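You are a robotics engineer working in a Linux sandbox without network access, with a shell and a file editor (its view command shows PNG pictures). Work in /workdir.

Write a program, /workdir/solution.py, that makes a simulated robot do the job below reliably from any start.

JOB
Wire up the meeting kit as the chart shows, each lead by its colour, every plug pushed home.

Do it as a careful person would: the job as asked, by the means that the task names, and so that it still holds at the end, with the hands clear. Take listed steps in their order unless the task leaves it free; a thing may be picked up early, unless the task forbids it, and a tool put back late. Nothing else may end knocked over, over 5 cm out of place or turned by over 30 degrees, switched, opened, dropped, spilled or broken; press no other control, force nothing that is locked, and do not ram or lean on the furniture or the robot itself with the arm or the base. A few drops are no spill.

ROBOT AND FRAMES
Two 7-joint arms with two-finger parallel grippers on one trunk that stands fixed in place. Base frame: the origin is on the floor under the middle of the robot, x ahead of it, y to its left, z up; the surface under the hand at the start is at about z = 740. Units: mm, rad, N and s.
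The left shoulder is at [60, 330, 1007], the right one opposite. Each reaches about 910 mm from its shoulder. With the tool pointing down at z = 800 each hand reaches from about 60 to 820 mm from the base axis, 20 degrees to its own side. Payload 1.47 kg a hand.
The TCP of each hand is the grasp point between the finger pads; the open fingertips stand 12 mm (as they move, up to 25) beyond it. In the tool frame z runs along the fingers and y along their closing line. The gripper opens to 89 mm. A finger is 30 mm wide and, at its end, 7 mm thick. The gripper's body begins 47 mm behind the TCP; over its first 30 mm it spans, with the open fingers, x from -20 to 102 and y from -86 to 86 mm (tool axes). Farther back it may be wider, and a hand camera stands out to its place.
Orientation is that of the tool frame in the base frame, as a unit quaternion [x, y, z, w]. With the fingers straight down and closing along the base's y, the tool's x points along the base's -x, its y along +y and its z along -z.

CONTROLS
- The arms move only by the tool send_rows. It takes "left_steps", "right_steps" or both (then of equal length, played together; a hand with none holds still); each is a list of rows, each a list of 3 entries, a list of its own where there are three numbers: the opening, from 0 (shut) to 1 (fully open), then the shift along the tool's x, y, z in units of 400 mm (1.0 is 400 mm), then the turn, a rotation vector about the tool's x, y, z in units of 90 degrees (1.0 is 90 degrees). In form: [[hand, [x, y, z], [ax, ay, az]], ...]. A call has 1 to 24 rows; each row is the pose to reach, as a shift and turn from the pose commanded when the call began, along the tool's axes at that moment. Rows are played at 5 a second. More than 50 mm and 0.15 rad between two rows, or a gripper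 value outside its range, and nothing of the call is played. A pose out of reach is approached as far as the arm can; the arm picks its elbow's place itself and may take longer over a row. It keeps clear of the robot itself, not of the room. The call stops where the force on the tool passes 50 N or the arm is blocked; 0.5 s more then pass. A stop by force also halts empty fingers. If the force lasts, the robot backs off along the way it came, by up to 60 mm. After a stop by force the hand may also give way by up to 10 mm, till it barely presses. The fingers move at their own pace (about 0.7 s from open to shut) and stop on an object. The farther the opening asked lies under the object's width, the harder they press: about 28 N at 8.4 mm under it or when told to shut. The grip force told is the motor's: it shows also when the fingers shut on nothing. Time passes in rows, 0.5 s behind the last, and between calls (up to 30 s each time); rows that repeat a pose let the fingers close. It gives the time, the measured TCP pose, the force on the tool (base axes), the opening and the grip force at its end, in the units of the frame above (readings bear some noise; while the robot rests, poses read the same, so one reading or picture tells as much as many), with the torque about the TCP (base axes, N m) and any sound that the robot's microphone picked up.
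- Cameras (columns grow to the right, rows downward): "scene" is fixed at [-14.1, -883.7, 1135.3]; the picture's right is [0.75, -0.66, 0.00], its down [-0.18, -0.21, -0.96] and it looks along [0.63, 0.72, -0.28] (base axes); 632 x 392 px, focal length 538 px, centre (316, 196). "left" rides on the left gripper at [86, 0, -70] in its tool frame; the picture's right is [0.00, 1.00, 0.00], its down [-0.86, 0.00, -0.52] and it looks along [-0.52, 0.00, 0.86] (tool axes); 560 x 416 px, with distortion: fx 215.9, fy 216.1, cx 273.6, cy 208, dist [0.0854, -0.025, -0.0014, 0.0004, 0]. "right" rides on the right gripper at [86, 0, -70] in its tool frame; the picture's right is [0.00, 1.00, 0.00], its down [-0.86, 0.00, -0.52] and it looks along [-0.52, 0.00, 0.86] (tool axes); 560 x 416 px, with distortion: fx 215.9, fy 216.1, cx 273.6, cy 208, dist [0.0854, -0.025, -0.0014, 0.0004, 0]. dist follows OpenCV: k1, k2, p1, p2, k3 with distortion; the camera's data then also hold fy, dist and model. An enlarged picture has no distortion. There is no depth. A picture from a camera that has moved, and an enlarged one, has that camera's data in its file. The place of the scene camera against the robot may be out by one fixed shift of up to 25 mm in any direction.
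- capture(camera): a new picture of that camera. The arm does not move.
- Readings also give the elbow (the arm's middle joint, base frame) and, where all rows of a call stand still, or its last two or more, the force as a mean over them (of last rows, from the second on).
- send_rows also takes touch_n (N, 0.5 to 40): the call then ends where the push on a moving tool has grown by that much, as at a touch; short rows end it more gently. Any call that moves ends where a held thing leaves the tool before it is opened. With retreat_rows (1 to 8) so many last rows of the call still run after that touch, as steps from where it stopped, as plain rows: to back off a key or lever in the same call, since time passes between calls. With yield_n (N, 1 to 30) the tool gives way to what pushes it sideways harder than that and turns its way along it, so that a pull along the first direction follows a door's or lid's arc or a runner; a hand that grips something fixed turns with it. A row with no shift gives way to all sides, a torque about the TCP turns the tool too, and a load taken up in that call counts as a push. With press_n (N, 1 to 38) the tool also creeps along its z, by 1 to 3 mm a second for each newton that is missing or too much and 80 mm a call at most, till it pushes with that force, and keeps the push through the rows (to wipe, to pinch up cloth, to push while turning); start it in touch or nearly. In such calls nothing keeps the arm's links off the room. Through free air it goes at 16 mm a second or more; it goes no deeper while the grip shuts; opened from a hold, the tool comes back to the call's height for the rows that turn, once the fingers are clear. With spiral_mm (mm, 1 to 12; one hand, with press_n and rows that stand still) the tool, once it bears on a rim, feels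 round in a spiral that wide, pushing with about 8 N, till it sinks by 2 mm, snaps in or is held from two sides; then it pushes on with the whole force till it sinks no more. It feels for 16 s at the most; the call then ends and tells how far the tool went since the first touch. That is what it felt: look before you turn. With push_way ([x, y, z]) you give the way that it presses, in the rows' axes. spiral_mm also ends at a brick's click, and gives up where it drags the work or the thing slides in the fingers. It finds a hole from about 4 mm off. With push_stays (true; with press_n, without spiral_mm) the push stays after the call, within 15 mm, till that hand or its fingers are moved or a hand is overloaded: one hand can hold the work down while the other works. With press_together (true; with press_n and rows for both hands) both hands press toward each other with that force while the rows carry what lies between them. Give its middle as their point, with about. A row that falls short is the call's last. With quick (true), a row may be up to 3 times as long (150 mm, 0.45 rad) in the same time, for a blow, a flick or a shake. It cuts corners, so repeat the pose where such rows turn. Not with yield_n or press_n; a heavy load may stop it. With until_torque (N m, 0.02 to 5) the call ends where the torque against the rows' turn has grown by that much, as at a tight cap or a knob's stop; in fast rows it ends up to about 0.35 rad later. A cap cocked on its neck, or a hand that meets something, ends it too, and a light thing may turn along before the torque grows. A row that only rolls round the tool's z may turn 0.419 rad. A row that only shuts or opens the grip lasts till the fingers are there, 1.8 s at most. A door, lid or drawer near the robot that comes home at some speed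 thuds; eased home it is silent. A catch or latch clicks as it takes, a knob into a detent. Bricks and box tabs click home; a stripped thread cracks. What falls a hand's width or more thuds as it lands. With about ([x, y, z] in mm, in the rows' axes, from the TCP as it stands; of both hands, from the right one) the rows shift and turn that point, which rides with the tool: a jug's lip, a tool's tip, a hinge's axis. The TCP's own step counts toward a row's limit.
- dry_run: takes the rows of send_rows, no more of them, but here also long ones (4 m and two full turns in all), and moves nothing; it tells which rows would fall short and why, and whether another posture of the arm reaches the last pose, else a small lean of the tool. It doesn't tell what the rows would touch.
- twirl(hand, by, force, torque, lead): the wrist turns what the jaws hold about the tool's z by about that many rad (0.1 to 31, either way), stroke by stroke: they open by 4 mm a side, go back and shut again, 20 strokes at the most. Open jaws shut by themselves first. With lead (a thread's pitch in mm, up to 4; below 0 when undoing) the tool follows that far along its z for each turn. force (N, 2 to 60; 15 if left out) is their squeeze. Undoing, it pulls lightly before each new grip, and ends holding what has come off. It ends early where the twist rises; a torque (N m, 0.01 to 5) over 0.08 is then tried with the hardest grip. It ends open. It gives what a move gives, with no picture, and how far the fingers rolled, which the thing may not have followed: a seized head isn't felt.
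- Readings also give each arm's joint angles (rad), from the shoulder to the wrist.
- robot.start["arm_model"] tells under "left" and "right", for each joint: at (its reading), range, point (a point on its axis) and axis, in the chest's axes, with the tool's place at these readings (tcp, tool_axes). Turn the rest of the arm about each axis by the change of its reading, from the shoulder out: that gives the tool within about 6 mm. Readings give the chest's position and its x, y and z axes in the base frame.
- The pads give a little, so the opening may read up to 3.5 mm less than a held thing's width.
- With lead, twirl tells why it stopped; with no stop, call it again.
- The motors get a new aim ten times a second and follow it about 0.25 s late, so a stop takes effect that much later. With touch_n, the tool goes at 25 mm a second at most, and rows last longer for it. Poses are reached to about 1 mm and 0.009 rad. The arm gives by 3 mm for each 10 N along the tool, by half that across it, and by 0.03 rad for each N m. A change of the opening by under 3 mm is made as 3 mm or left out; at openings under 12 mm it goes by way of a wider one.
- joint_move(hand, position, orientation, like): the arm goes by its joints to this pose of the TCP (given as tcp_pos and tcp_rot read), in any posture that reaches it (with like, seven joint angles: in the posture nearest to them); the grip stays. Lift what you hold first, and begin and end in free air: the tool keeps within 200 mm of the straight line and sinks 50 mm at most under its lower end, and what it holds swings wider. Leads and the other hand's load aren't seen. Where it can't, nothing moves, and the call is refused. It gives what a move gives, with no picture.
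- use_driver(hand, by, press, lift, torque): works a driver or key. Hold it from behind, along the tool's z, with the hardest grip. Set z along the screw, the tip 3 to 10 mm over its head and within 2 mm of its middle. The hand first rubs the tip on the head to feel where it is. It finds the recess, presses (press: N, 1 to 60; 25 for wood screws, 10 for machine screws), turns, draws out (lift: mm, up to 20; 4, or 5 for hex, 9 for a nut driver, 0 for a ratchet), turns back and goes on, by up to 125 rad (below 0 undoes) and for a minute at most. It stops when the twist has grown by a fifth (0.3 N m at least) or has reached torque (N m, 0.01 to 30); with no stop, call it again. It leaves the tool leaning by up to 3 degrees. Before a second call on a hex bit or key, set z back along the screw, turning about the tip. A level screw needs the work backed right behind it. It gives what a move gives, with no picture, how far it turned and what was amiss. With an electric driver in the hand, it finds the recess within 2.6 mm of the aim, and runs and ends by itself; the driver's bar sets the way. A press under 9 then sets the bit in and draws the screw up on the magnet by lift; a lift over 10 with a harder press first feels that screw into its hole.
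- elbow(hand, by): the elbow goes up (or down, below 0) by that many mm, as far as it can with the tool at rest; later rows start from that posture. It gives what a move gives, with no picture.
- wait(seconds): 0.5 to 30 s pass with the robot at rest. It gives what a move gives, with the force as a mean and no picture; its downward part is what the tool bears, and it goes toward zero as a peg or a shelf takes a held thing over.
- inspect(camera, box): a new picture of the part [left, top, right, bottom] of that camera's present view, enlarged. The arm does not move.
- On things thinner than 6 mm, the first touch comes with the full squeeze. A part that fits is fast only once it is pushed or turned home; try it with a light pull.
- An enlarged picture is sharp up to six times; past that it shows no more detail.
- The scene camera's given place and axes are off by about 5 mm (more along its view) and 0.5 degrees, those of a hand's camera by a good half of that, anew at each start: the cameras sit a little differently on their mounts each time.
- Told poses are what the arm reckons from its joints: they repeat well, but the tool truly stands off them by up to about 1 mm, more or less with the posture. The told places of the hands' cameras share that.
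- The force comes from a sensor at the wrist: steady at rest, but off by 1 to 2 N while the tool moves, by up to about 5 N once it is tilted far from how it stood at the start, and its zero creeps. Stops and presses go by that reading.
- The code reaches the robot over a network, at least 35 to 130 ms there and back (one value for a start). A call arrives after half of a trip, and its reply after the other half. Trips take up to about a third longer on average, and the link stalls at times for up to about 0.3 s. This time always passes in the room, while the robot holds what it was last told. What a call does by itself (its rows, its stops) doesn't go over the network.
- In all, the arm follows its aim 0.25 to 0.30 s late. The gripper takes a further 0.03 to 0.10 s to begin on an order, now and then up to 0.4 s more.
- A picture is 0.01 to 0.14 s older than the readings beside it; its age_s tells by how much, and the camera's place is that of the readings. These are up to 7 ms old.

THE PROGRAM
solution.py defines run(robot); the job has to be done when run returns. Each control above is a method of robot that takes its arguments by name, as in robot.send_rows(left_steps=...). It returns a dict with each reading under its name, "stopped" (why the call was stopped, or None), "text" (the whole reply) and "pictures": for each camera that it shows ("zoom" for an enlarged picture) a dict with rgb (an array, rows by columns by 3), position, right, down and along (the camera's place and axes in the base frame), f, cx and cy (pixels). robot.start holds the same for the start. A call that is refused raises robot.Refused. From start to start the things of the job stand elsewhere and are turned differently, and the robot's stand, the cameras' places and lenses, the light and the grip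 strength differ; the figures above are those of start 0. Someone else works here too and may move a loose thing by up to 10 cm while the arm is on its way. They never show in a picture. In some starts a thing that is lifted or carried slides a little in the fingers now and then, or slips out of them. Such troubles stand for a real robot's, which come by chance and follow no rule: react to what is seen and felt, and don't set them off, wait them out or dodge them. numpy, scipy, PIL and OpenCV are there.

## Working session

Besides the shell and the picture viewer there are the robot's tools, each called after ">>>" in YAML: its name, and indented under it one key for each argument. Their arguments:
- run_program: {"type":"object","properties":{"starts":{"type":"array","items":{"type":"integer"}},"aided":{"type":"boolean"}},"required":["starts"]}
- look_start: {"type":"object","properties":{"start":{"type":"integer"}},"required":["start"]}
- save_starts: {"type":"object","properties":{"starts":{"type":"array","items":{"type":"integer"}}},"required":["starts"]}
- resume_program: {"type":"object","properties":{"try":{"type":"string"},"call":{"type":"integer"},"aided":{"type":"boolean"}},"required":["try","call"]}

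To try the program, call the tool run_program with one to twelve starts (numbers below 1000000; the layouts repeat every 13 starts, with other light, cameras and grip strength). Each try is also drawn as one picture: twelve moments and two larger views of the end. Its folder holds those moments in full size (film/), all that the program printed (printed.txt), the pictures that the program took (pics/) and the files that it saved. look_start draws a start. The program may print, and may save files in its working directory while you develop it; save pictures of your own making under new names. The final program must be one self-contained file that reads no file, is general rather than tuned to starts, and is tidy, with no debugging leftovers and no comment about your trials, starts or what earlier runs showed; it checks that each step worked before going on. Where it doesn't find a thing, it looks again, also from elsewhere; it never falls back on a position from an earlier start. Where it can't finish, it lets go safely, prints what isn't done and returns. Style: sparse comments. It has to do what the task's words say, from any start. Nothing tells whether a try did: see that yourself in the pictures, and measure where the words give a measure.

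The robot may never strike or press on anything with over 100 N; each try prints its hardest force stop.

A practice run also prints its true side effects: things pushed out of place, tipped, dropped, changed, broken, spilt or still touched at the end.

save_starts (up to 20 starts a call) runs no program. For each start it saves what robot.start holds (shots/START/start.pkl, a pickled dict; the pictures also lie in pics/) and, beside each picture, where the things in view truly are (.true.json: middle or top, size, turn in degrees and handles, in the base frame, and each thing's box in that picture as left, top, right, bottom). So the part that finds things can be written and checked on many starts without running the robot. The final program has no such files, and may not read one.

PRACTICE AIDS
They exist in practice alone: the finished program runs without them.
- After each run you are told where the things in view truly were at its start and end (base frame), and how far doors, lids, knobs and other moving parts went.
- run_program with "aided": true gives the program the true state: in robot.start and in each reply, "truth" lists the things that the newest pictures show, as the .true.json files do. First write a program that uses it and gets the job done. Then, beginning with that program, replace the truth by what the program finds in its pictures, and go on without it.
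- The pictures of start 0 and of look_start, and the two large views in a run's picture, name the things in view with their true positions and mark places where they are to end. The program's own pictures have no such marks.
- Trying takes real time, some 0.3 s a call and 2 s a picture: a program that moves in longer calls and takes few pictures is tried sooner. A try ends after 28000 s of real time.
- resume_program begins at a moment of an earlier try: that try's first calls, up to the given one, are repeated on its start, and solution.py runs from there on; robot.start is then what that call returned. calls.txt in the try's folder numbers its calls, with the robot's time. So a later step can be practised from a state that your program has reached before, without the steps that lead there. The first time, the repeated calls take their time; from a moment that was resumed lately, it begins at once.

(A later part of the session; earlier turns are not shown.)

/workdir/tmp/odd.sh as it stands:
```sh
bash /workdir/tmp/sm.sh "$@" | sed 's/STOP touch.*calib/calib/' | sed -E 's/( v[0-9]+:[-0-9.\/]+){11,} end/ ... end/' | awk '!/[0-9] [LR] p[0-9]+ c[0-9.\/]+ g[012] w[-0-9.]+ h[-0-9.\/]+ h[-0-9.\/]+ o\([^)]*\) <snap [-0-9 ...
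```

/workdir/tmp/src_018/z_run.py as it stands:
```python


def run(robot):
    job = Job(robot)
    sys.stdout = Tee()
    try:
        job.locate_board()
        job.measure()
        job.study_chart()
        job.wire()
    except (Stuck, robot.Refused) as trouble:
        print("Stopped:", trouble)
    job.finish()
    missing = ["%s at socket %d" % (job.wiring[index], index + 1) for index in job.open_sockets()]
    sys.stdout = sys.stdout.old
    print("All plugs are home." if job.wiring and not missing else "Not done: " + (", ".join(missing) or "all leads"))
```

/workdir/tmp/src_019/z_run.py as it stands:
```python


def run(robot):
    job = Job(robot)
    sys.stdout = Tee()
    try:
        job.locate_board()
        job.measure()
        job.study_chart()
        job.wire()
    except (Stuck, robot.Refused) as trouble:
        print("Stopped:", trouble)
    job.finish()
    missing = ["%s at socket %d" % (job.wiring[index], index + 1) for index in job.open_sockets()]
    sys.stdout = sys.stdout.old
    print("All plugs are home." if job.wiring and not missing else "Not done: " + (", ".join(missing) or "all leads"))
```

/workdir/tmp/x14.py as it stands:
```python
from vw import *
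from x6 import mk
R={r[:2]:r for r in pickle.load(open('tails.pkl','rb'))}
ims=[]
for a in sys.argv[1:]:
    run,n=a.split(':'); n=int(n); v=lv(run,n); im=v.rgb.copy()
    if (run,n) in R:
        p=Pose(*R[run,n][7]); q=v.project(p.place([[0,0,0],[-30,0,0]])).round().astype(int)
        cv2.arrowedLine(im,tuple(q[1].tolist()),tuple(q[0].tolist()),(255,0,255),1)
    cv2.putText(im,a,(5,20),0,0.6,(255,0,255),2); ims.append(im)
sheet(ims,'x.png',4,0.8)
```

>>> run_program:
  starts: [1,2,4,7,10,11,12,37]
  aided: true

```text
start 1: the program ran to its end; ended at 1486 s after 963 calls; force stops 0; side effects: none; picture: runs/020_start1/film.png
truly, at the start (base frame, mm): red lead middle [376.0, 165.0, 742.0]; red plug middle [535.0, 321.0, 746.0], turned -102.0 degrees; red plug middle [457.0, -41.0, 746.0], turned -102.0 degrees; blue lead middle [410.0, 101.0, 743.0]; blue plug middle [453.0, 255.0, 747.0], turned -68.0 degrees; blue plug middle [547.0, 18.0, 747.0], turned -68.0 degrees; yellow lead middle [452.0, 189.0, 742.0]; yellow plug middle [536.0, 237.0, 747.0], turned -106.0 degrees; yellow plug middle [497.0, 103.0, 747.0], turned -106.0 degrees; green lead middle [414.0, -311.0, 743.0]; green plug middle [564.0, -148.0, 746.0], turned -98.0 degrees; green plug middle [506.0, -513.0, 746.0], turned -100.0 degrees; orange lead middle [409.0, -288.0, 743.0]; orange plug middle [539.0, -193.0, 746.0], turned -106.0 degrees; orange plug middle [461.0, -436.0, 746.0], turned -106.0 degrees; black lead middle [482.0, -318.0, 742.0]
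truly, at the end (base frame, mm): red lead middle [457.0, 126.0, 749.0]; red plug middle [585.0, 305.0, 768.0], turned -90.0 degrees; red plug middle [585.0, -48.0, 768.0], turned -90.0 degrees; blue lead middle [473.0, 42.0, 754.0]; blue plug middle [586.0, 96.0, 768.0], turned -90.0 degrees; blue plug middle [586.0, -6.0, 768.0], turned -90.0 degrees; yellow lead middle [511.0, 176.0, 760.0]; yellow plug middle [586.0, 215.0, 768.0], turned -91.0 degrees; yellow plug middle [586.0, 136.0, 768.0], turned -90.0 degrees; green lead middle [467.0, -280.0, 749.0]; green plug middle [587.0, -90.0, 768.0], turned -90.0 degrees; green plug middle [587.0, -470.0, 768.0], turned -90.0 degrees; orange lead middle [479.0, -280.0, 751.0]; orange plug middle [584.0, -176.0, 768.0], turned -86.0 degrees; orange plug middle [584.0, -362.0, 768.0], turned -90.0 degrees; black lead middle [542.0, -217.0, 752.0]
   left 0.0 [ 435.9  154.5 1041.6] F [0. 0. 0.] o 88.8 j7 -2.66 el 350.0  
   right 0.0 [ 421.3 -191.6 1051.4] F [0. 0. 0.] o 88.8 j7 -2.419 el -450.1  
Not done: black at socket 9

start 2: the program ran to its end; ended at 713 s after 462 calls; force stops 0; side effects: none; picture: runs/020_start2/film.png
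truly, at the start (base frame, mm): red lead middle [426.0, 192.0, 726.0]; red plug middle [562.0, 363.0, 746.0], turned -92.0 degrees; red plug middle [528.0, -4.0, 748.0], turned -97.0 degrees; blue lead middle [549.0, 218.0, 743.0]; blue plug middle [662.0, 335.0, 747.0], turned -94.0 degrees; blue plug middle [633.0, 86.0, 747.0], turned -94.0 degrees; yellow lead middle [558.0, 226.0, 742.0]; yellow plug middle [653.0, 252.0, 747.0], turned -120.0 degrees; yellow plug middle [582.0, 135.0, 747.0], turned -118.0 degrees; green lead middle [445.0, -329.0, 740.0]; green plug middle [498.0, -112.0, 746.0], turned -70.0 degrees; green plug middle [626.0, -460.0, 746.0], turned -70.0 degrees; orange lead middle [526.0, -293.0, 743.0]; orange plug middle [593.0, -166.0, 746.0], turned -94.0 degrees; orange plug middle [644.0, -413.0, 746.0], turned -87.0 degrees; black lead middle [512.0, -265.0, 744.0]
truly, at the end (base frame, mm): red lead middle [558.0, 178.0, 751.0]; red plug middle [685.0, 355.0, 768.0], turned -90.0 degrees; red plug middle [684.0, 2.0, 768.0], turned -90.0 degrees; blue lead middle [574.0, 92.0, 752.0]; blue plug middle [686.0, 146.0, 768.0], turned -91.0 degrees; blue plug middle [686.0, 44.0, 768.0], turned -90.0 degrees; yellow lead middle [611.0, 225.0, 760.0]; yellow plug middle [686.0, 265.0, 768.0], turned -90.0 degrees; yellow plug middle [686.0, 185.0, 768.0], turned -89.0 degrees; green lead middle [562.0, -233.0, 749.0]; green plug middle [687.0, -40.0, 768.0], turned -90.0 degrees; green plug middle [687.0, -420.0, 768.0], turned -90.0 degrees; orange lead middle [601.0, -208.0, 755.0]; orange plug middle [684.0, -124.0, 768.0], turned -91.0 degrees; orange plug middle [684.0, -312.0, 768.0], turned -90.0 degrees; black lead middle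 [616.0, -146.0, 762.0]
   left 0.0 [ 362.9  148.  1090.2] F [0. 0. 0.] o 88.7 j7 -2.428 el 416.0  
   right 0.0 [ 423.6 -186.4 1008. ] F [0. 0. 0.] o 88.7 j7 -2.426 el -444.0  
All plugs are home.

start 4: the program ran to its end; ended at 2609 s after 1438 calls; force stops 0; side effects: none; picture: runs/020_start4/film.png
truly, at the start (base frame, mm): red lead middle [389.0, 200.0, 734.0]; red plug middle [502.0, 391.0, 746.0], turned -87.0 degrees; red plug middle [520.0, 21.0, 746.0], turned -88.0 degrees; blue lead middle [469.0, 220.0, 743.0]; blue plug middle [587.0, 328.0, 747.0], turned -100.0 degrees; blue plug middle [541.0, 77.0, 747.0], turned -100.0 degrees; yellow lead middle [498.0, 175.0, 742.0]; yellow plug middle [547.0, 259.0, 747.0], turned -77.0 degrees; yellow plug middle [580.0, 123.0, 747.0], turned -77.0 degrees; green lead middle [425.0, -247.0, 742.0]; green plug middle [590.0, -88.0, 746.0], turned -98.0 degrees; green plug middle [512.0, -450.0, 746.0], turned -100.0 degrees; orange lead middle [431.0, -189.0, 745.0]; orange plug middle [476.0, -30.0, 746.0], turned -68.0 degrees; orange plug middle [561.0, -290.0, 746.0], turned -77.0 degrees; black lead middle [519.0, -250.0, 742.0]
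truly, at the end (base frame, mm): red lead middle [512.0, 172.0, 749.0]; red plug middle [634.0, 355.0, 767.0], turned -90.0 degrees; red plug middle [635.0, 2.0, 768.0], turned -90.0 degrees; blue lead middle [526.0, 111.0, 752.0]; blue plug middle [636.0, 146.0, 768.0], turned -91.0 degrees; blue plug middle [636.0, 44.0, 768.0], turned -90.0 degrees; yellow lead middle [561.0, 226.0, 760.0]; yellow plug middle [636.0, 265.0, 768.0], turned -91.0 degrees; yellow plug middle [636.0, 186.0, 768.0], turned -90.0 degrees; green lead middle [510.0, -230.0, 752.0]; green plug middle [637.0, -40.0, 768.0], turned -90.0 degrees; green plug middle [637.0, -420.0, 768.0], turned -90.0 degrees; orange lead middle [520.0, -161.0, 756.0]; orange plug middle [634.0, -123.0, 768.0], turned -93.0 degrees; orange plug middle [618.0, -206.0, 752.0], turned -35.0 degrees; black lead middle [559.0, -157.0, 750.0]
   left 0.0 [ 398.6  234.7 1085.9] F [0. 0. 0.] o 88.8 j7 -2.751 el 389.1  
   right 0.0 [ 432.7 -164.1 1032. ] F [0. 0. 0.] o 88.8 j7 -2.449 el -417.8  
Not done: black at socket 9, orange at socket 12

start 7: the program ran to its end; ended at 1279 s after 841 calls; force stops 0; side effects: none; picture: runs/020_start7/film.png
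truly, at the start (base frame, mm): red lead middle [479.0, 133.0, 742.0]; red plug middle [566.0, 336.0, 746.0], turned -80.0 degrees; red plug middle [632.0, -28.0, 746.0], turned -80.0 degrees; blue lead middle [430.0, 112.0, 743.0]; blue plug middle [496.0, 254.0, 748.0], turned -79.0 degrees; blue plug middle [555.0, 5.0, 747.0], turned -81.0 degrees; yellow lead middle [543.0, 62.0, 742.0]; yellow plug middle [561.0, 153.0, 747.0], turned -54.0 degrees; yellow plug middle [643.0, 39.0, 747.0], turned -54.0 degrees; green lead middle [485.0, -339.0, 743.0]; green plug middle [590.0, -143.0, 746.0], turned -82.0 degrees; green plug middle [626.0, -511.0, 746.0], turned -85.0 degrees; orange lead middle [468.0, -285.0, 743.0]; orange plug middle [592.0, -184.0, 746.0], turned -104.0 degrees; orange plug middle [529.0, -431.0, 747.0], turned -105.0 degrees; black lead middle [556.0, -343.0, 742.0]
truly, at the end (base frame, mm): red lead middle [557.0, 124.0, 749.0]; red plug middle [685.0, 305.0, 768.0], turned -90.0 degrees; red plug middle [685.0, -48.0, 768.0], turned -90.0 degrees; blue lead middle [590.0, 82.0, 751.0]; blue plug middle [686.0, 96.0, 767.0], turned -92.0 degrees; blue plug middle [686.0, -6.0, 768.0], turned -90.0 degrees; yellow lead middle [615.0, 180.0, 755.0]; yellow plug middle [686.0, 215.0, 768.0], turned -91.0 degrees; yellow plug middle [685.0, 136.0, 769.0], turned -90.0 degrees; green lead middle [567.0, -274.0, 749.0]; green plug middle [687.0, -90.0, 768.0], turned -90.0 degrees; green plug middle [686.0, -470.0, 768.0], turned -90.0 degrees; orange lead middle [579.0, -273.0, 752.0]; orange plug middle [684.0, -174.0, 769.0], turned -90.0 degrees; orange plug middle [684.0, -363.0, 768.0], turned -88.0 degrees; black lead middle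 [616.0, -195.0, 763.0]
   left 0.0 [ 445.7  124.4 1058.4] F [0. 0. 0.] o 88.8 j7 -2.625 el 333.1  
   right 0.0 [ 463.6 -275.9  987.9] F [0. 0. 0.] o 88.8 j7 -2.646 el -447.9  
All plugs are home.

start 10: the program ran to its end; ended at 845 s after 528 calls; force stops 0; side effects: none; picture: runs/020_start10/film.png
truly, at the start (base frame, mm): red lead middle [412.0, 80.0, 725.0]; red plug middle [466.0, 295.0, 746.0], turned -70.0 degrees; red plug middle [586.0, -55.0, 746.0], turned -72.0 degrees; blue lead middle [420.0, 109.0, 738.0]; blue plug middle [509.0, 242.0, 747.0], turned -87.0 degrees; blue plug middle [523.0, -13.0, 747.0], turned -86.0 degrees; yellow lead middle [549.0, 164.0, 742.0]; yellow plug middle [639.0, 202.0, 747.0], turned -113.0 degrees; yellow plug middle [583.0, 73.0, 747.0], turned -113.0 degrees; green lead middle [474.0, -308.0, 742.0]; green plug middle [615.0, -135.0, 746.0], turned -95.0 degrees; green plug middle [581.0, -504.0, 746.0], turned -95.0 degrees; orange lead middle [515.0, -291.0, 742.0]; orange plug middle [625.0, -174.0, 746.0], turned -98.0 degrees; orange plug middle [593.0, -426.0, 746.0], turned -94.0 degrees; black lead middle [526.0, -315.0, 744.0]
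truly, at the end (base frame, mm): red lead middle [555.0, 119.0, 749.0]; red plug middle [685.0, 305.0, 768.0], turned -90.0 degrees; red plug middle [685.0, -48.0, 768.0], turned -90.0 degrees; blue lead middle [575.0, 48.0, 752.0]; blue plug middle [686.0, 96.0, 768.0], turned -90.0 degrees; blue plug middle [686.0, -6.0, 768.0], turned -90.0 degrees; yellow lead middle [611.0, 176.0, 760.0]; yellow plug middle [685.0, 215.0, 768.0], turned -91.0 degrees; yellow plug middle [686.0, 136.0, 768.0], turned -90.0 degrees; green lead middle [564.0, -280.0, 750.0]; green plug middle [687.0, -90.0, 768.0], turned -90.0 degrees; green plug middle [687.0, -470.0, 768.0], turned -90.0 degrees; orange lead middle [579.0, -273.0, 752.0]; orange plug middle [684.0, -174.0, 768.0], turned -90.0 degrees; orange plug middle [684.0, -362.0, 768.0], turned -89.0 degrees; black lead middle [616.0, -192.0, 769.0]
   left 0.0 [ 421.   192.5 1024.7] F [0. 0. 0.] o 88.8 j7 -2.698 el 369.0  
   right 0.0 [ 430.7 -170.2 1051.2] F [0. 0. 0.] o 88.8 j7 -2.428 el -429.2  
All plugs are home.

start 11: the program ran to its end; ended at 747 s after 477 calls; force stops 0; side effects: none; picture: runs/020_start11/film.png
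truly, at the start (base frame, mm): red lead middle [448.0, 208.0, 742.0]; red plug middle [583.0, 384.0, 746.0], turned -94.0 degrees; red plug middle [557.0, 15.0, 746.0], turned -94.0 degrees; blue lead middle [340.0, 145.0, 743.0]; blue plug middle [446.0, 265.0, 747.0], turned -94.0 degrees; blue plug middle [428.0, 11.0, 747.0], turned -94.0 degrees; yellow lead middle [484.0, 183.0, 742.0]; yellow plug middle [567.0, 235.0, 747.0], turned -103.0 degrees; yellow plug middle [534.0, 99.0, 747.0], turned -103.0 degrees; green lead middle [351.0, -367.0, 741.0]; green plug middle [394.0, -148.0, 746.0], turned -67.0 degrees; green plug middle [538.0, -489.0, 746.0], turned -67.0 degrees; orange lead middle [380.0, -294.0, 742.0]; orange plug middle [479.0, -169.0, 746.0], turned -92.0 degrees; orange plug middle [471.0, -424.0, 746.0], turned -92.0 degrees; black lead middle [494.0, -310.0, 742.0]
truly, at the end (base frame, mm): red lead middle [457.0, 137.0, 750.0]; red plug middle [585.0, 305.0, 768.0], turned -90.0 degrees; red plug middle [584.0, -48.0, 769.0], turned -90.0 degrees; blue lead middle [476.0, 36.0, 751.0]; blue plug middle [586.0, 96.0, 768.0], turned -91.0 degrees; blue plug middle [586.0, -6.0, 768.0], turned -89.0 degrees; yellow lead middle [511.0, 175.0, 760.0]; yellow plug middle [586.0, 215.0, 768.0], turned -90.0 degrees; yellow plug middle [586.0, 136.0, 768.0], turned -90.0 degrees; green lead middle [469.0, -279.0, 750.0]; green plug middle [587.0, -90.0, 768.0], turned -90.0 degrees; green plug middle [587.0, -470.0, 768.0], turned -90.0 degrees; orange lead middle [479.0, -272.0, 752.0]; orange plug middle [584.0, -174.0, 769.0], turned -90.0 degrees; orange plug middle [584.0, -362.0, 768.0], turned -89.0 degrees; black lead middle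 [565.0, -194.0, 799.0]
   left 0.0 [442.8 136.4 994. ] F [0. 0. 0.] o 88.8 j7 -2.642 el 335.0  
   right 0.0 [ 395.9 -239.9 1081.7] F [0. 0. 0.] o 88.8 j7 -2.428 el -488.0  
All plugs are home.

start 12: the program ran to its end; ended at 771 s after 497 calls; force stops 0; side effects: none; picture: runs/020_start12/film.png
truly, at the start (base frame, mm): red lead middle [425.0, 151.0, 734.0]; red plug middle [495.0, 360.0, 746.0], turned -76.0 degrees; red plug middle [589.0, 2.0, 746.0], turned -75.0 degrees; blue lead middle [479.0, 185.0, 743.0]; blue plug middle [579.0, 310.0, 747.0], turned -92.0 degrees; blue plug middle [572.0, 55.0, 747.0], turned -91.0 degrees; yellow lead middle [584.0, 108.0, 742.0]; yellow plug middle [630.0, 185.0, 747.0], turned -74.0 degrees; yellow plug middle [670.0, 51.0, 747.0], turned -74.0 degrees; green lead middle [506.0, -286.0, 743.0]; green plug middle [584.0, -78.0, 746.0], turned -74.0 degrees; green plug middle [669.0, -438.0, 746.0], turned -77.0 degrees; orange lead middle [511.0, -268.0, 743.0]; orange plug middle [601.0, -140.0, 746.0], turned -89.0 degrees; orange plug middle [614.0, -383.0, 746.0], turned -85.0 degrees; black lead middle [568.0, -238.0, 742.0]
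truly, at the end (base frame, mm): red lead middle [561.0, 180.0, 749.0]; red plug middle [685.0, 355.0, 768.0], turned -90.0 degrees; red plug middle [685.0, 2.0, 768.0], turned -90.0 degrees; blue lead middle [587.0, 121.0, 753.0]; blue plug middle [686.0, 146.0, 768.0], turned -91.0 degrees; blue plug middle [686.0, 44.0, 768.0], turned -90.0 degrees; yellow lead middle [614.0, 237.0, 754.0]; yellow plug middle [686.0, 265.0, 768.0], turned -91.0 degrees; yellow plug middle [686.0, 186.0, 768.0], turned -90.0 degrees; green lead middle [566.0, -235.0, 749.0]; green plug middle [686.0, -40.0, 768.0], turned -90.0 degrees; green plug middle [686.0, -420.0, 768.0], turned -90.0 degrees; orange lead middle [579.0, -219.0, 752.0]; orange plug middle [684.0, -124.0, 768.0], turned -91.0 degrees; orange plug middle [684.0, -312.0, 768.0], turned -89.0 degrees; black lead middle [616.0, -145.0, 763.0]
   left 0.0 [ 430.5  168.8 1071.8] F [0. 0. 0.] o 88.7 j7 -2.677 el 356.9  
   right 0.0 [ 427.3 -177.8 1014.5] F [0. 0. 0.] o 88.7 j7 -2.433 el -434.1  
All plugs are home.

start 37: the program ran to its end; ended at 947 s after 555 calls; force stops 0; side effects: none; picture: runs/020_start37/film.png
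truly, at the start (base frame, mm): red lead middle [448.0, 208.0, 742.0]; red plug middle [583.0, 384.0, 746.0], turned -94.0 degrees; red plug middle [557.0, 15.0, 746.0], turned -94.0 degrees; blue lead middle [340.0, 145.0, 743.0]; blue plug middle [446.0, 265.0, 747.0], turned -94.0 degrees; blue plug middle [428.0, 11.0, 747.0], turned -94.0 degrees; yellow lead middle [484.0, 183.0, 742.0]; yellow plug middle [567.0, 235.0, 747.0], turned -103.0 degrees; yellow plug middle [534.0, 99.0, 747.0], turned -103.0 degrees; green lead middle [351.0, -367.0, 741.0]; green plug middle [394.0, -148.0, 746.0], turned -67.0 degrees; green plug middle [538.0, -489.0, 746.0], turned -67.0 degrees; orange lead middle [380.0, -294.0, 742.0]; orange plug middle [479.0, -169.0, 746.0], turned -92.0 degrees; orange plug middle [471.0, -424.0, 746.0], turned -92.0 degrees; black lead middle [494.0, -310.0, 742.0]
truly, at the end (base frame, mm): red lead middle [458.0, 135.0, 749.0]; red plug middle [585.0, 305.0, 768.0], turned -90.0 degrees; red plug middle [585.0, -48.0, 768.0], turned -90.0 degrees; blue lead middle [474.0, 49.0, 754.0]; blue plug middle [586.0, 96.0, 768.0], turned -91.0 degrees; blue plug middle [586.0, -6.0, 768.0], turned -90.0 degrees; yellow lead middle [511.0, 175.0, 761.0]; yellow plug middle [586.0, 215.0, 768.0], turned -90.0 degrees; yellow plug middle [586.0, 136.0, 768.0], turned -89.0 degrees; green lead middle [462.0, -278.0, 749.0]; green plug middle [587.0, -90.0, 768.0], turned -90.0 degrees; green plug middle [587.0, -470.0, 768.0], turned -90.0 degrees; orange lead middle [479.0, -267.0, 752.0]; orange plug middle [584.0, -174.0, 768.0], turned -90.0 degrees; orange plug middle [584.0, -362.0, 768.0], turned -90.0 degrees; black lead middle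 [516.0, -195.0, 762.0]
   left 0.0 [441.5 139.2 991.6] F [0. 0. 0.] o 88.8 j7 -2.646 el 336.9  
   right 0.0 [ 428.  -176.4 1059.7] F [0. 0. 0.] o 88.8 j7 -2.429 el -434.1  
All plugs are home.
```

```bash
cd /workdir; python3 final.py; bash tmp/odd.sh runs/020_start1 runs/020_start4 | cut -c1-260; cat tmp/sm.sh; cat tmp/x1.py
```

```text
unused def run
1515 lines
## runs/020_start1
## runs/020_start4
# compact summary of a run's log
for r in "$@"; do echo "## $r"; python3 - "$r" <<'PY'
import sys,re
line=''
t='0'
for l in open('/workdir/runs/%s/log.txt'%sys.argv[1]):
    l=l.rstrip()
    m=re.match(r'\s+(left|right) ([\d.]+) \[',l)
    if m:
        t=m.group(2)
        if 'stopped' in l: line+=' STOP'
        h=re.search(r'heard: (\w+)',l)
        if h: line+=' <%s %s>'%(h.group(1),re.search(r'F \[\s*(\S+)',l).group(1))
        continue
    w=l.split()
    if not w or w[0] in('costs','TRUTH'): continue
    if w[0]=='pic': pic=w[1]; continue
    if l.startswith('=== TAKE'): print(line); line='%6s %s %s'%(t,w[2],w[3])
    elif w[0]=='plan': line+=' %s%s'%(w[1][0].upper(),'f' if w[2]=='True' else '')+('!' if w[3]=='inf' else '')
    elif w[0]=='close':
        if 'p'+pic not in line.split(): line+=' p%s c%s/%s'%(pic,w[1][:4],w[2][:4])
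    elif w[0]=='grasp': line+=' g'+w[1]
    elif w[0]=='width': line+=' w'+w[1]
    elif l.startswith('in hand'): x=re.findall(r'-?[\d.]+',l); line+=' h%s/%s'%(x[0],x[3][:4])
    elif w[0]=='hole': x=re.findall(r'-?\d[\d.]*',l); line+=' o(%s,%s,%s)'%(x[1],x[2],x[3][:4])
    elif w[0]=='survey':
        if w[1]!='0': line+=' survey'+w[1]
    elif w[0]=='verify': x=re.findall(r'-?\d[\d.]*',l); line+=' v%s:%s/%s'%(x[0],x[1],x[4][:4])
    elif w[0]=='calib': line+=' '+' '.join(w[:3])
    elif w[0]=='chart': line+=' chart'+('OK' if len(w)>5 else 'NO')
    elif l.startswith('=== SETBACK'): line+=' SETBACK'
    else: line+=' '+l.strip()[:150]
print(line,'end',t)
PY
done
from vw import *
import glob
run=sys.argv[1]; ns=[int(a) for a in sys.argv[2:]]
ims=[lv(run,n).rgb for n in ns]
sheet(ims,'/workdir/tmp/x.png',4 if len(ns)>6 else 3, 0.8 if len(ns)>6 else 1)Traceback (most recent call last):
  File "<stdin>", line 4, in <module>
FileNotFoundError: [Errno 2] No such file or directory: '/workdir/runs/runs/020_start1/log.txt'
Traceback (most recent call last):
  File "<stdin>", line 4, in <module>
FileNotFoundError: [Errno 2] No such file or directory: '/workdir/runs/runs/020_start4/log.txt'
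```

View /workdir/runs/020_start1/film.png

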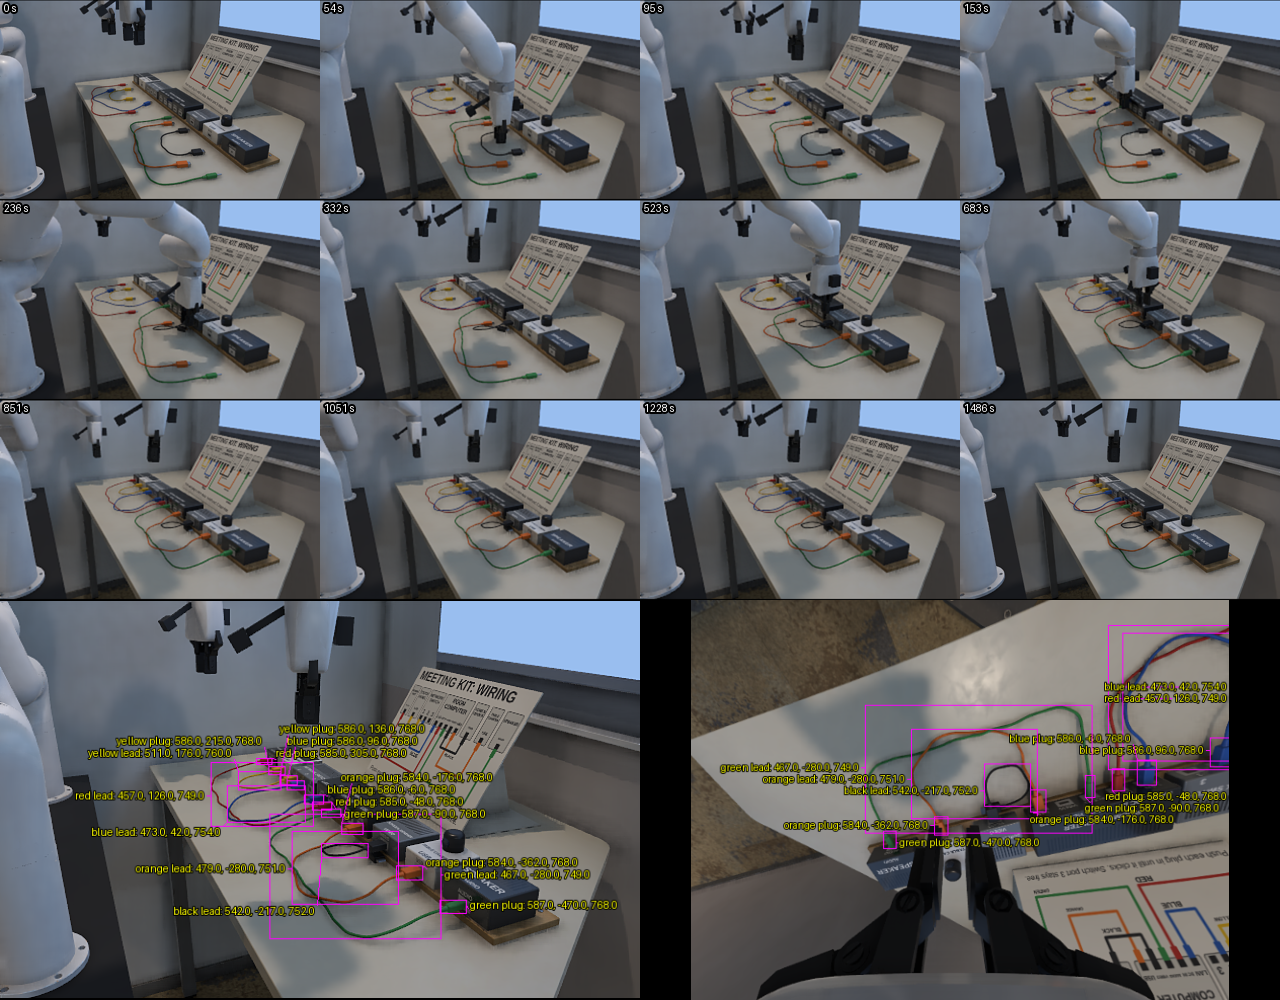

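```bash
cd /workdir; bash tmp/sm.sh 020_start1 | cut -c1-240; bash tmp/odd.sh 020_start4 | cut -c1-240
```

```text
## 020_start1
 board [604. 308. 768.] 0.0 0.754 STOP touch left 740.154 STOP touch left 740.154 table left 740.154 STOP touch right 740.254 STOP touch right 740.349 table right 740.301 calib 44 0.122 chartOK RANDOM
 126.5 green 7 R p16 c1.25/1.0 g0 w0.0 h0.1/0.87 h-0.31/0.79 o(0.11,-0.01,0.89) <snap -11.3> v7:0.27/1.0 RANDOM
 164.2 blue 5 L p22 c1.16/1.0 g0 w-0.2 h-0.37/0.69 h-0.39/0.70 o(-0.65,-0.45,0.91) <snap -12.6> v5:0.5/1.0 RANDOM
 200.8 black 10 R p28 c1.23/0.86 g0 w-0.1 h-0.44/0.24 h-0.45/0.20 o(0.03,0.02,0.92) <snap -14.7> v10:0.04/0.66
 242.8 red 6 R p34 c1.21/0.85 g0 w-0.3 h-0.06/0.75 h0.11/0.75 o(0.15,0.15,0.90) <snap -16.5> v6:0.25/1.0 RANDOM
 285.3 red 0 L p40 c1.21/1.0 g0 w0.2 h-0.91/0.76 h-0.16/0.81 o(0.41,0.11,0.91) <snap -16.4> v0:0.41/0.98 RANDOM
 332.2 orange 9 R p46 c1.25/0.94 g3 w-0.2 set down 16.8 SETBACK
 356.6 orange 11 R p49 c1.25/0.93 g0 w0.2 h0.05/0.75 h0.35/0.77 o(-0.95,0.19,0.94) <snap -10.7> v11:0.26/1.0
 397.4 green 12 R p55 c1.21/0.95 g0 w0.0 h0.31/0.70 h-0.29/0.81 o(-0.11,0.4,0.89) <snap -13.7> v12:0.87/1.0
 447.1 yellow 1 L p61 c1.25/0.96 g0 w-0.2 h-0.56/0.76 h-0.25/0.65 o(0.11,0.16,0.93) <snap -10.7> v1:0.43/0.95 RANDOM
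 493.3 orange 9 R p67 c1.25/0.97 g4 w0.2 set down 17.2 SETBACK RANDOM
 516.7 black 8 R p70 c1.18/0.56 gslide STOP SETBACK RANDOM
 531.3 black 8 R p73 c1.21/0.55 gdraw R draw 6 [30. 30. 30.] [-56.59   6.48   0.  ] [0. 3. 0.] STOP SETBACK
 550.3 yellow 2 L p77 c1.24/0.96 g0 w-0.2 h-0.6/0.76 h-0.16/0.69 o(-0.03,-0.1,0.93) <snap -9.8> v2:0.5/0.96
 587.5 blue 3 L p83 c1.24/1.0 g0 w-0.2 h-0.65/0.77 h-0.5/0.66 o(-0.34,-0.23,0.93) <snap -8.4> v3:0.53/1.0
 629.1 orange 9 R p89 c1.25/0.91 g0 w-0.2 h-0.21/0.81 h0.25/0.76 o(0.19,0.3,0.92) <snap -11.2> v9:0.05/0.98
 664.2 black 8 R p95 c1.11/0.60 gslide STOP SETBACK
 678.7 black 8 R p98 c1.14/0.56 gdraw R draw 13 [28.81 30.   30.  ] [ -0.64 -63.13   0.  ] [0. 1. 0.] STOP w-17.4 STOP SETBACK survey1 survey2
 765.1 black 8 R p118 c0.62/0.15 SETBACK survey1 survey2
 825.4 black 8 R SETBACK survey1 survey2
 890.0 black 8 R p156 c0.76/0.25 SETBACK survey1 survey2
 950.9 black 8 L! Lf SETBACK survey1 survey2 survey3
1027.2 black 8 R SETBACK survey1 survey2
1091.8 black 8 R SETBACK survey1 survey2 survey3
1174.9 black 8 R SETBACK survey1 survey2 survey3
1258.7 black 8 R p275 c0.75/0.30 SETBACK survey1 survey2 survey3
1339.4 black 8 R SETBACK survey1 survey2
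1406.2 black 8 R SETBACK survey1 survey2 survey3 Stopped: no plug is left that can be taken end 1485.8
## 020_start4
 board [648. 356. 768.] 0.0 0.822 calib 37 0.142 chartOK RANDOM
 218.7 black 10 R p28 c1.21/0.98 g0 w-0.2 h0.59/0.27 h0.43/0.32 o(-0.09,-0.23,0.96) <snap -10.6> v10:-0.11/0.75 survey1 RANDOM
 290.7 red 6 L p42 c1.19/0.68 g0 w0.2 h-0.36/0.72 h-0.18/0.74 o(0.33,-0.08,0.90) <snap -18.> v6:-0.31/1.0 survey1 RANDOM
 374.4 yellow 2 L p56 c1.25/0.96 g0 w0.2 h-0.46/0.73 h0.01/0.71 o(0.66,-0.11,0.92) <snap -14.9> v2:0.01/0.99 survey1 RANDOM
 456.6 red 0 L p70 c1.14/0.95 g0 w-0.2 h-0.95/0.61 h0.59/0.67 o(0.01,-0.35,0.91) <snap -9.5> v0:-0.33/1.0 survey1 RANDOM
 546.4 orange 9 R p84 c1.17/0.97 g0 w-0.2 h0.17/0.81 h0.71/0.72 o(0.18,-0.24,0.94) <snap -17.2> v9:-0.06/1.0 survey1
 628.2 blue 3 L p98 c1.14/1.0 g0 w-0.2 h-2.19/0.64 h0.29/0.68 o(-0.57,-0.51,0.93) <snap -9.5> v3:-0.88/0.97 survey1
 722.1 blue 5 L p112 c1.12/1.0 g0 w0.2 h-0.96/0.71 h0.24/0.70 o(0.47,-0.08,0.93) <snap -10.> v5:0.06/1.0 survey1 RANDOM
 803.2 orange 11 R SETBACK survey1
 848.9 green 7 R p137 c1.22/0.98 g1 w0.0 h0.62/0.76 h0.78/0.75 o(-0.14,-0.19,0.92) <snap -17.8> v7:-0.4/1.0 survey1
 926.8 black 8 R p151 c1.07/0.25 gdraw ROUGH R draw 6 [28.58 24.3  22.11] [ 21.29 -22.63   0.  ] [ 0. -5.  0.] STOP SETBACK survey1
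 985.5 black 8 R p163 c1.05/0.28 R p164 c1.05/0.24 gdraw ROUGH R draw 8 [30. 30. 30.] [ 25.29 -42.4    0.  ] None SETBACK survey1
1047.7 orange 11 R SETBACK survey1
1093.6 black 8 R p187 c1.05/0.34 R p188 c0.95/0.76 R p189 c1.05/0.75 gslide STOP SETBACK survey1
1167.6 black 8 R p200 c0.92/0.19 g3 ROUGH STOP SETBACK survey1
1219.3 black 8 R p211 c0.94/0.28 g0 ROUGH w0.2 set down 21.2 STOP SNAG SETBACK survey1
1279.1 orange 11 R p222 c0.67/0.17 SETBACK survey1
1326.1 black 8 R p233 c0.95/0.26 R p234 c0.86/0.19 SETBACK survey1
1379.3 black 8 R p245 c0.96/0.23 R p246 c0.84/0.25 SETBACK survey1
1431.0 black 8 R p257 c0.93/0.22 R p258 c0.83/0.14 SETBACK survey1
1481.5 orange 11 R p269 c0.79/0.38 SETBACK survey1
1525.8 black 8 R p280 c0.94/0.19 R p281 c0.92/0.13 R p282 c0.95/0.19 R p283 c0.81/0.20 SETBACK survey1
1591.0 black 8 R p294 c0.96/0.24 R p295 c0.82/0.23 SETBACK survey1
1642.9 black 8 R p306 c0.93/0.20 R p307 c0.82/0.13 SETBACK survey1
1695.2 black 8 R p318 c0.93/0.2 R p319 c0.82/0.18 SETBACK survey1
1746.4 black 8 R p330 c0.94/0.25 R p331 c0.83/0.21 SETBACK survey1
1798.6 black 8 R p342 c0.93/0.27 R p343 c0.82/0.1 SETBACK survey1 survey2
1869.6 orange 11 R SETBACK survey1 survey2 survey3
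1956.2 orange 11 R SETBACK survey1 survey2 survey3
2044.2 orange 11 R p416 c0.64/0.19 SETBACK survey1 survey2 survey3
2133.7 orange 11 R SETBACK survey1 survey2 survey3
2222.9 orange 11 R SETBACK survey1 survey2 survey3
2308.1 orange 11 R p497 c0.79/0.42 SETBACK survey1 survey2 survey3
2390.2 orange 11 R SETBACK survey1 survey2 survey3
2472.6 orange 11 R p551 c0.63/0.08 SETBACK survey1 survey2 survey3
2555.0 orange 11 R SETBACK survey1 end 2608.5
```

View /workdir/runs/020_start4/film.png

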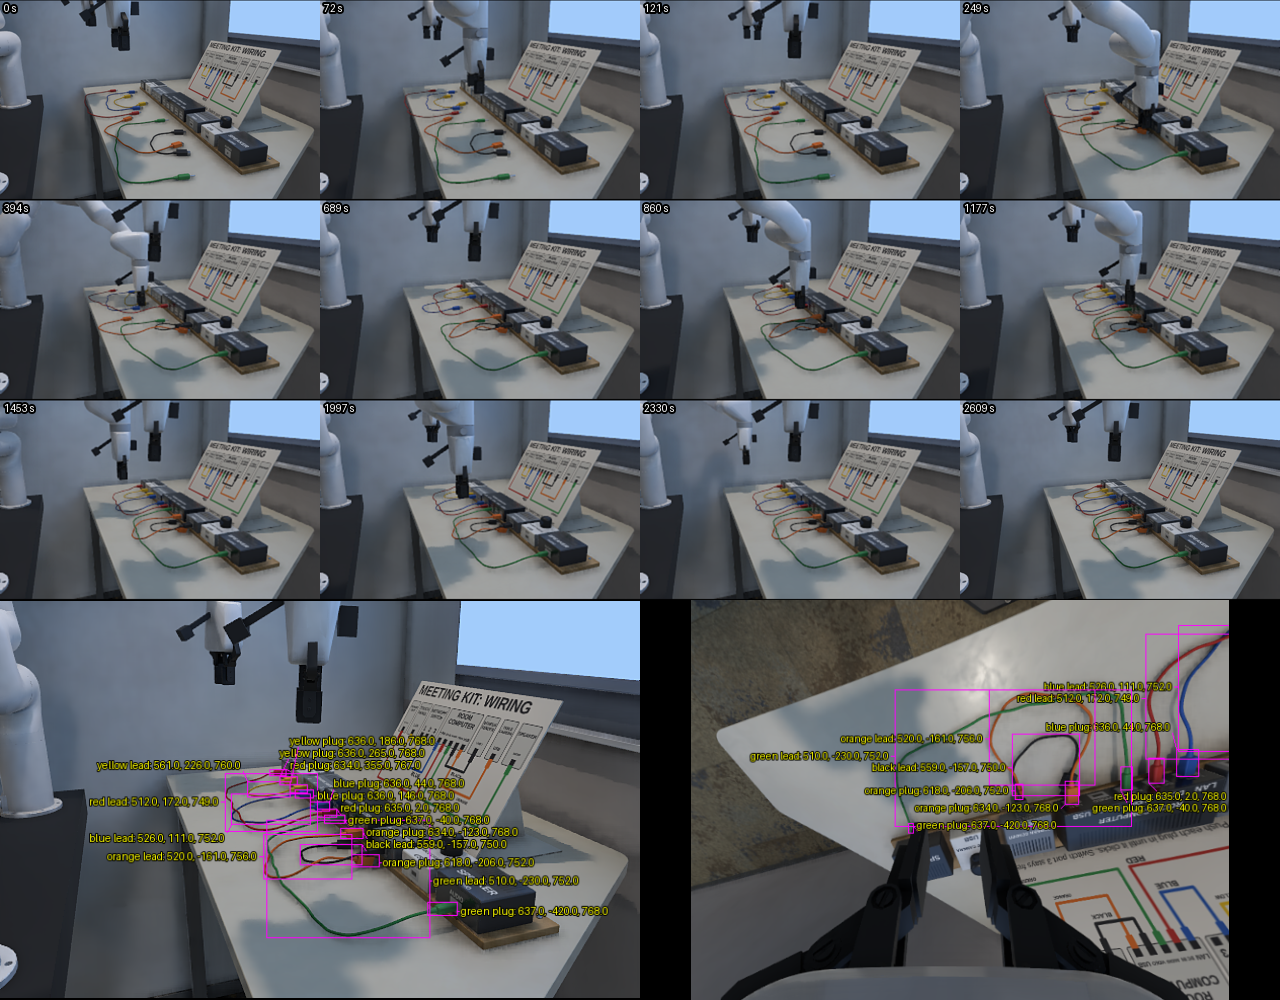

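```bash
cd /workdir/tmp; python3 x14.py 020_start1:44 020_start1:67 020_start1:70 020_start1:73 020_start1:74 020_start1:95 020_start1:98 020_start1:99 020_start1:118 020_start1:156 020_start1:101 020_start1:275; cp x.png x1.png; python3 x14.py 020_start4:122 020_start4:151 020_start4:152 020_start4:164 020_start4:165 020_start4:189 020_start4:200 020_start4:211 020_start4:222 020_start4:233 020_start4:234 020_start4:269; grep -n -A14 "pic 7[34] \|pic 9[89] " ../runs/020_start1/log.txt | cut -c1-200 | head -70
```

```text
506:   pic 73 right 649
507-close 1.216 0.55 [ 1.55  1.1  -0.02] -0.019 0.002
508-grasp draw [ 6.04  6.35  6.65  7.31  7.11  9.79  7.83 12.16  2.8   2.6 ]
509-plan right False 0.017
510-   right 537.2 [ 582.7 -224.3  900.5] F [-0.4  0.4  0.1] o 23.9 j7 -1.491 el -308.1  
511-   right 538.2 [ 574.  -185.   900.3] F [-0.3  0.   0.1] o 23.9 j7 -1.691 el -296.8  
512-   right 540.0 [ 573.9 -185.1  844.8] F [-0.6  0.2  0.3] o 23.9 j7 -1.686 el -293.1  
513:   pic 74 right 650
514-draw 6 [30. 30. 30.] [-56.59   6.48   0.  ] [0. 3. 0.]
515-   right 541.6 [ 576.3 -183.7  820.9] F [-0.3  0.3  0.3] o 16.8 j7 -1.775 el -290.8  
516-   right 545.1 [ 576.5 -183.6  785.2] F [-0.9  0.   0.7] o 16.8 j7 -1.768 el -287.9  stopped in row 15 (right hand): the force on the tool changed by as much as was asked; the commanded pose now l
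517-   right 545.9 [ 576.5 -183.8  786.1] F [-0.5  0.3  0.1] o 16.8 j7 -1.768 el -288.2  
518-   right 547.1 [ 576.5 -184.5  845.4] F [-0.3  0.   0. ] o 16.8 j7 -1.775 el -295.0  
519-=== SETBACK black
520-   right 548.4 [ 575.9 -184.4  900.4] F [-0.5 -0.1  0.2] o 16.8 j7 -1.78 el -300.0  
521-   right 550.3 [ 443.9 -290.3 1025.2] F [-0.4 -0.3  0.6] o 16.8 j7 -2.758 el -332.0  
522-   pic 75 left 216
523-   pic 76 right 216
524-survey 0 [('black', [548.0, 14.0], -1.44, 0.81), ('blue', [34.0, 125.0], 0.79, 1.01), ('orange', [447.0, 93.0], 0.0, 1.18), ('yellow', [209.0, 88.0], -0.26, 1.17)]
525-costs {8: 3.22, 3: 3.38, 9: 1.18, 2: 1.18} [30, 49, 67, 49, 66, 31]
526-=== TAKE yellow 2
527-plan left False 0.588
--
672:   pic 98 right 654
673-close 1.145 0.564 [ 3.81  0.9  -0.01] -0.019 -0.005
674-close 0.648 0.333 [-48.43   6.24   0.01] 3.01 0.001
675-grasp draw [ 6.1   6.43  6.69  7.32  7.11  9.84  8.34 12.16  2.8   2.6 ]
676-plan right False 0.336
677-   right 684.7 [ 582.6 -222.9  899.9] F [-0.6  0.2 -0.1] o 23.9 j7 -1.487 el -308.0  
678-   right 690.2 [ 514.7 -181.2  900. ] F [-0.2  0.1  0.2] o 23.9 j7 2.712 el -302.9  
679-   right 692.2 [ 514.6 -181.4  845.4] F [-0.4  0.5  0.3] o 23.9 j7 2.709 el -295.1  
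680:   pic 99 right 650
681-draw 13 [28.81 30.   30.  ] [ -0.64 -63.13   0.  ] [0. 1. 0.]
682-   right 693.7 [ 513.6 -180.   821.2] F [0.  0.2 0.2] o 16.8 j7 2.71 el -290.0  
683-   right 698.4 [ 515.7 -180.2  769.4] F [-0.3  0.1  1.9] o 16.8 j7 2.702 el -279.0  stopped in row 20 (right hand): the force on the tool changed by as much as was asked; the commanded pose now li
684-   right 699.2 [ 515.6 -180.2  769.9] F [-0.2  0.2  1.3] o 16.8 j7 2.704 el -279.0  
685-   right 700.4 [ 515.4 -180.1  770. ] F [-1.1 -0.4  0.4] o 3.6 j7 2.704 el -279.0  
686-width -17.4
687-   right 702.9 [ 518.5 -210.9  776.8] F [0.5 2.2 0.8] o 3.6 j7 2.623 el -289.8  stopped in row 10 (right hand): the force on the tool changed by as much as was asked; the commanded pose now lies o
688-   right 703.9 [ 518.2 -210.7  776.5] F [0.8 2.1 1. ] o 3.6 j7 2.625 el -288.9  
689-   right 704.9 [ 517.  -211.9  776.5] F [-0.8  0.5  0. ] o 14.0 j7 2.621 el -289.9  
690-   right 706.3 [ 517.6 -211.4  845.1] F [-0.4  0.1  0. ] o 13.6 j7 2.632 el -302.0  
691-=== SETBACK black
692-   right 707.7 [ 517.3 -211.1  899.6] F [-0.2  0.1  0. ] o 13.6 j7 2.641 el -309.9  
693-   right 714.5 [ 444.1 -289.5 1025. ] F [-0.2 -0.1  0.4] o 13.6 j7 -2.747 el -332.8  
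694-   pic 100 left 216
```

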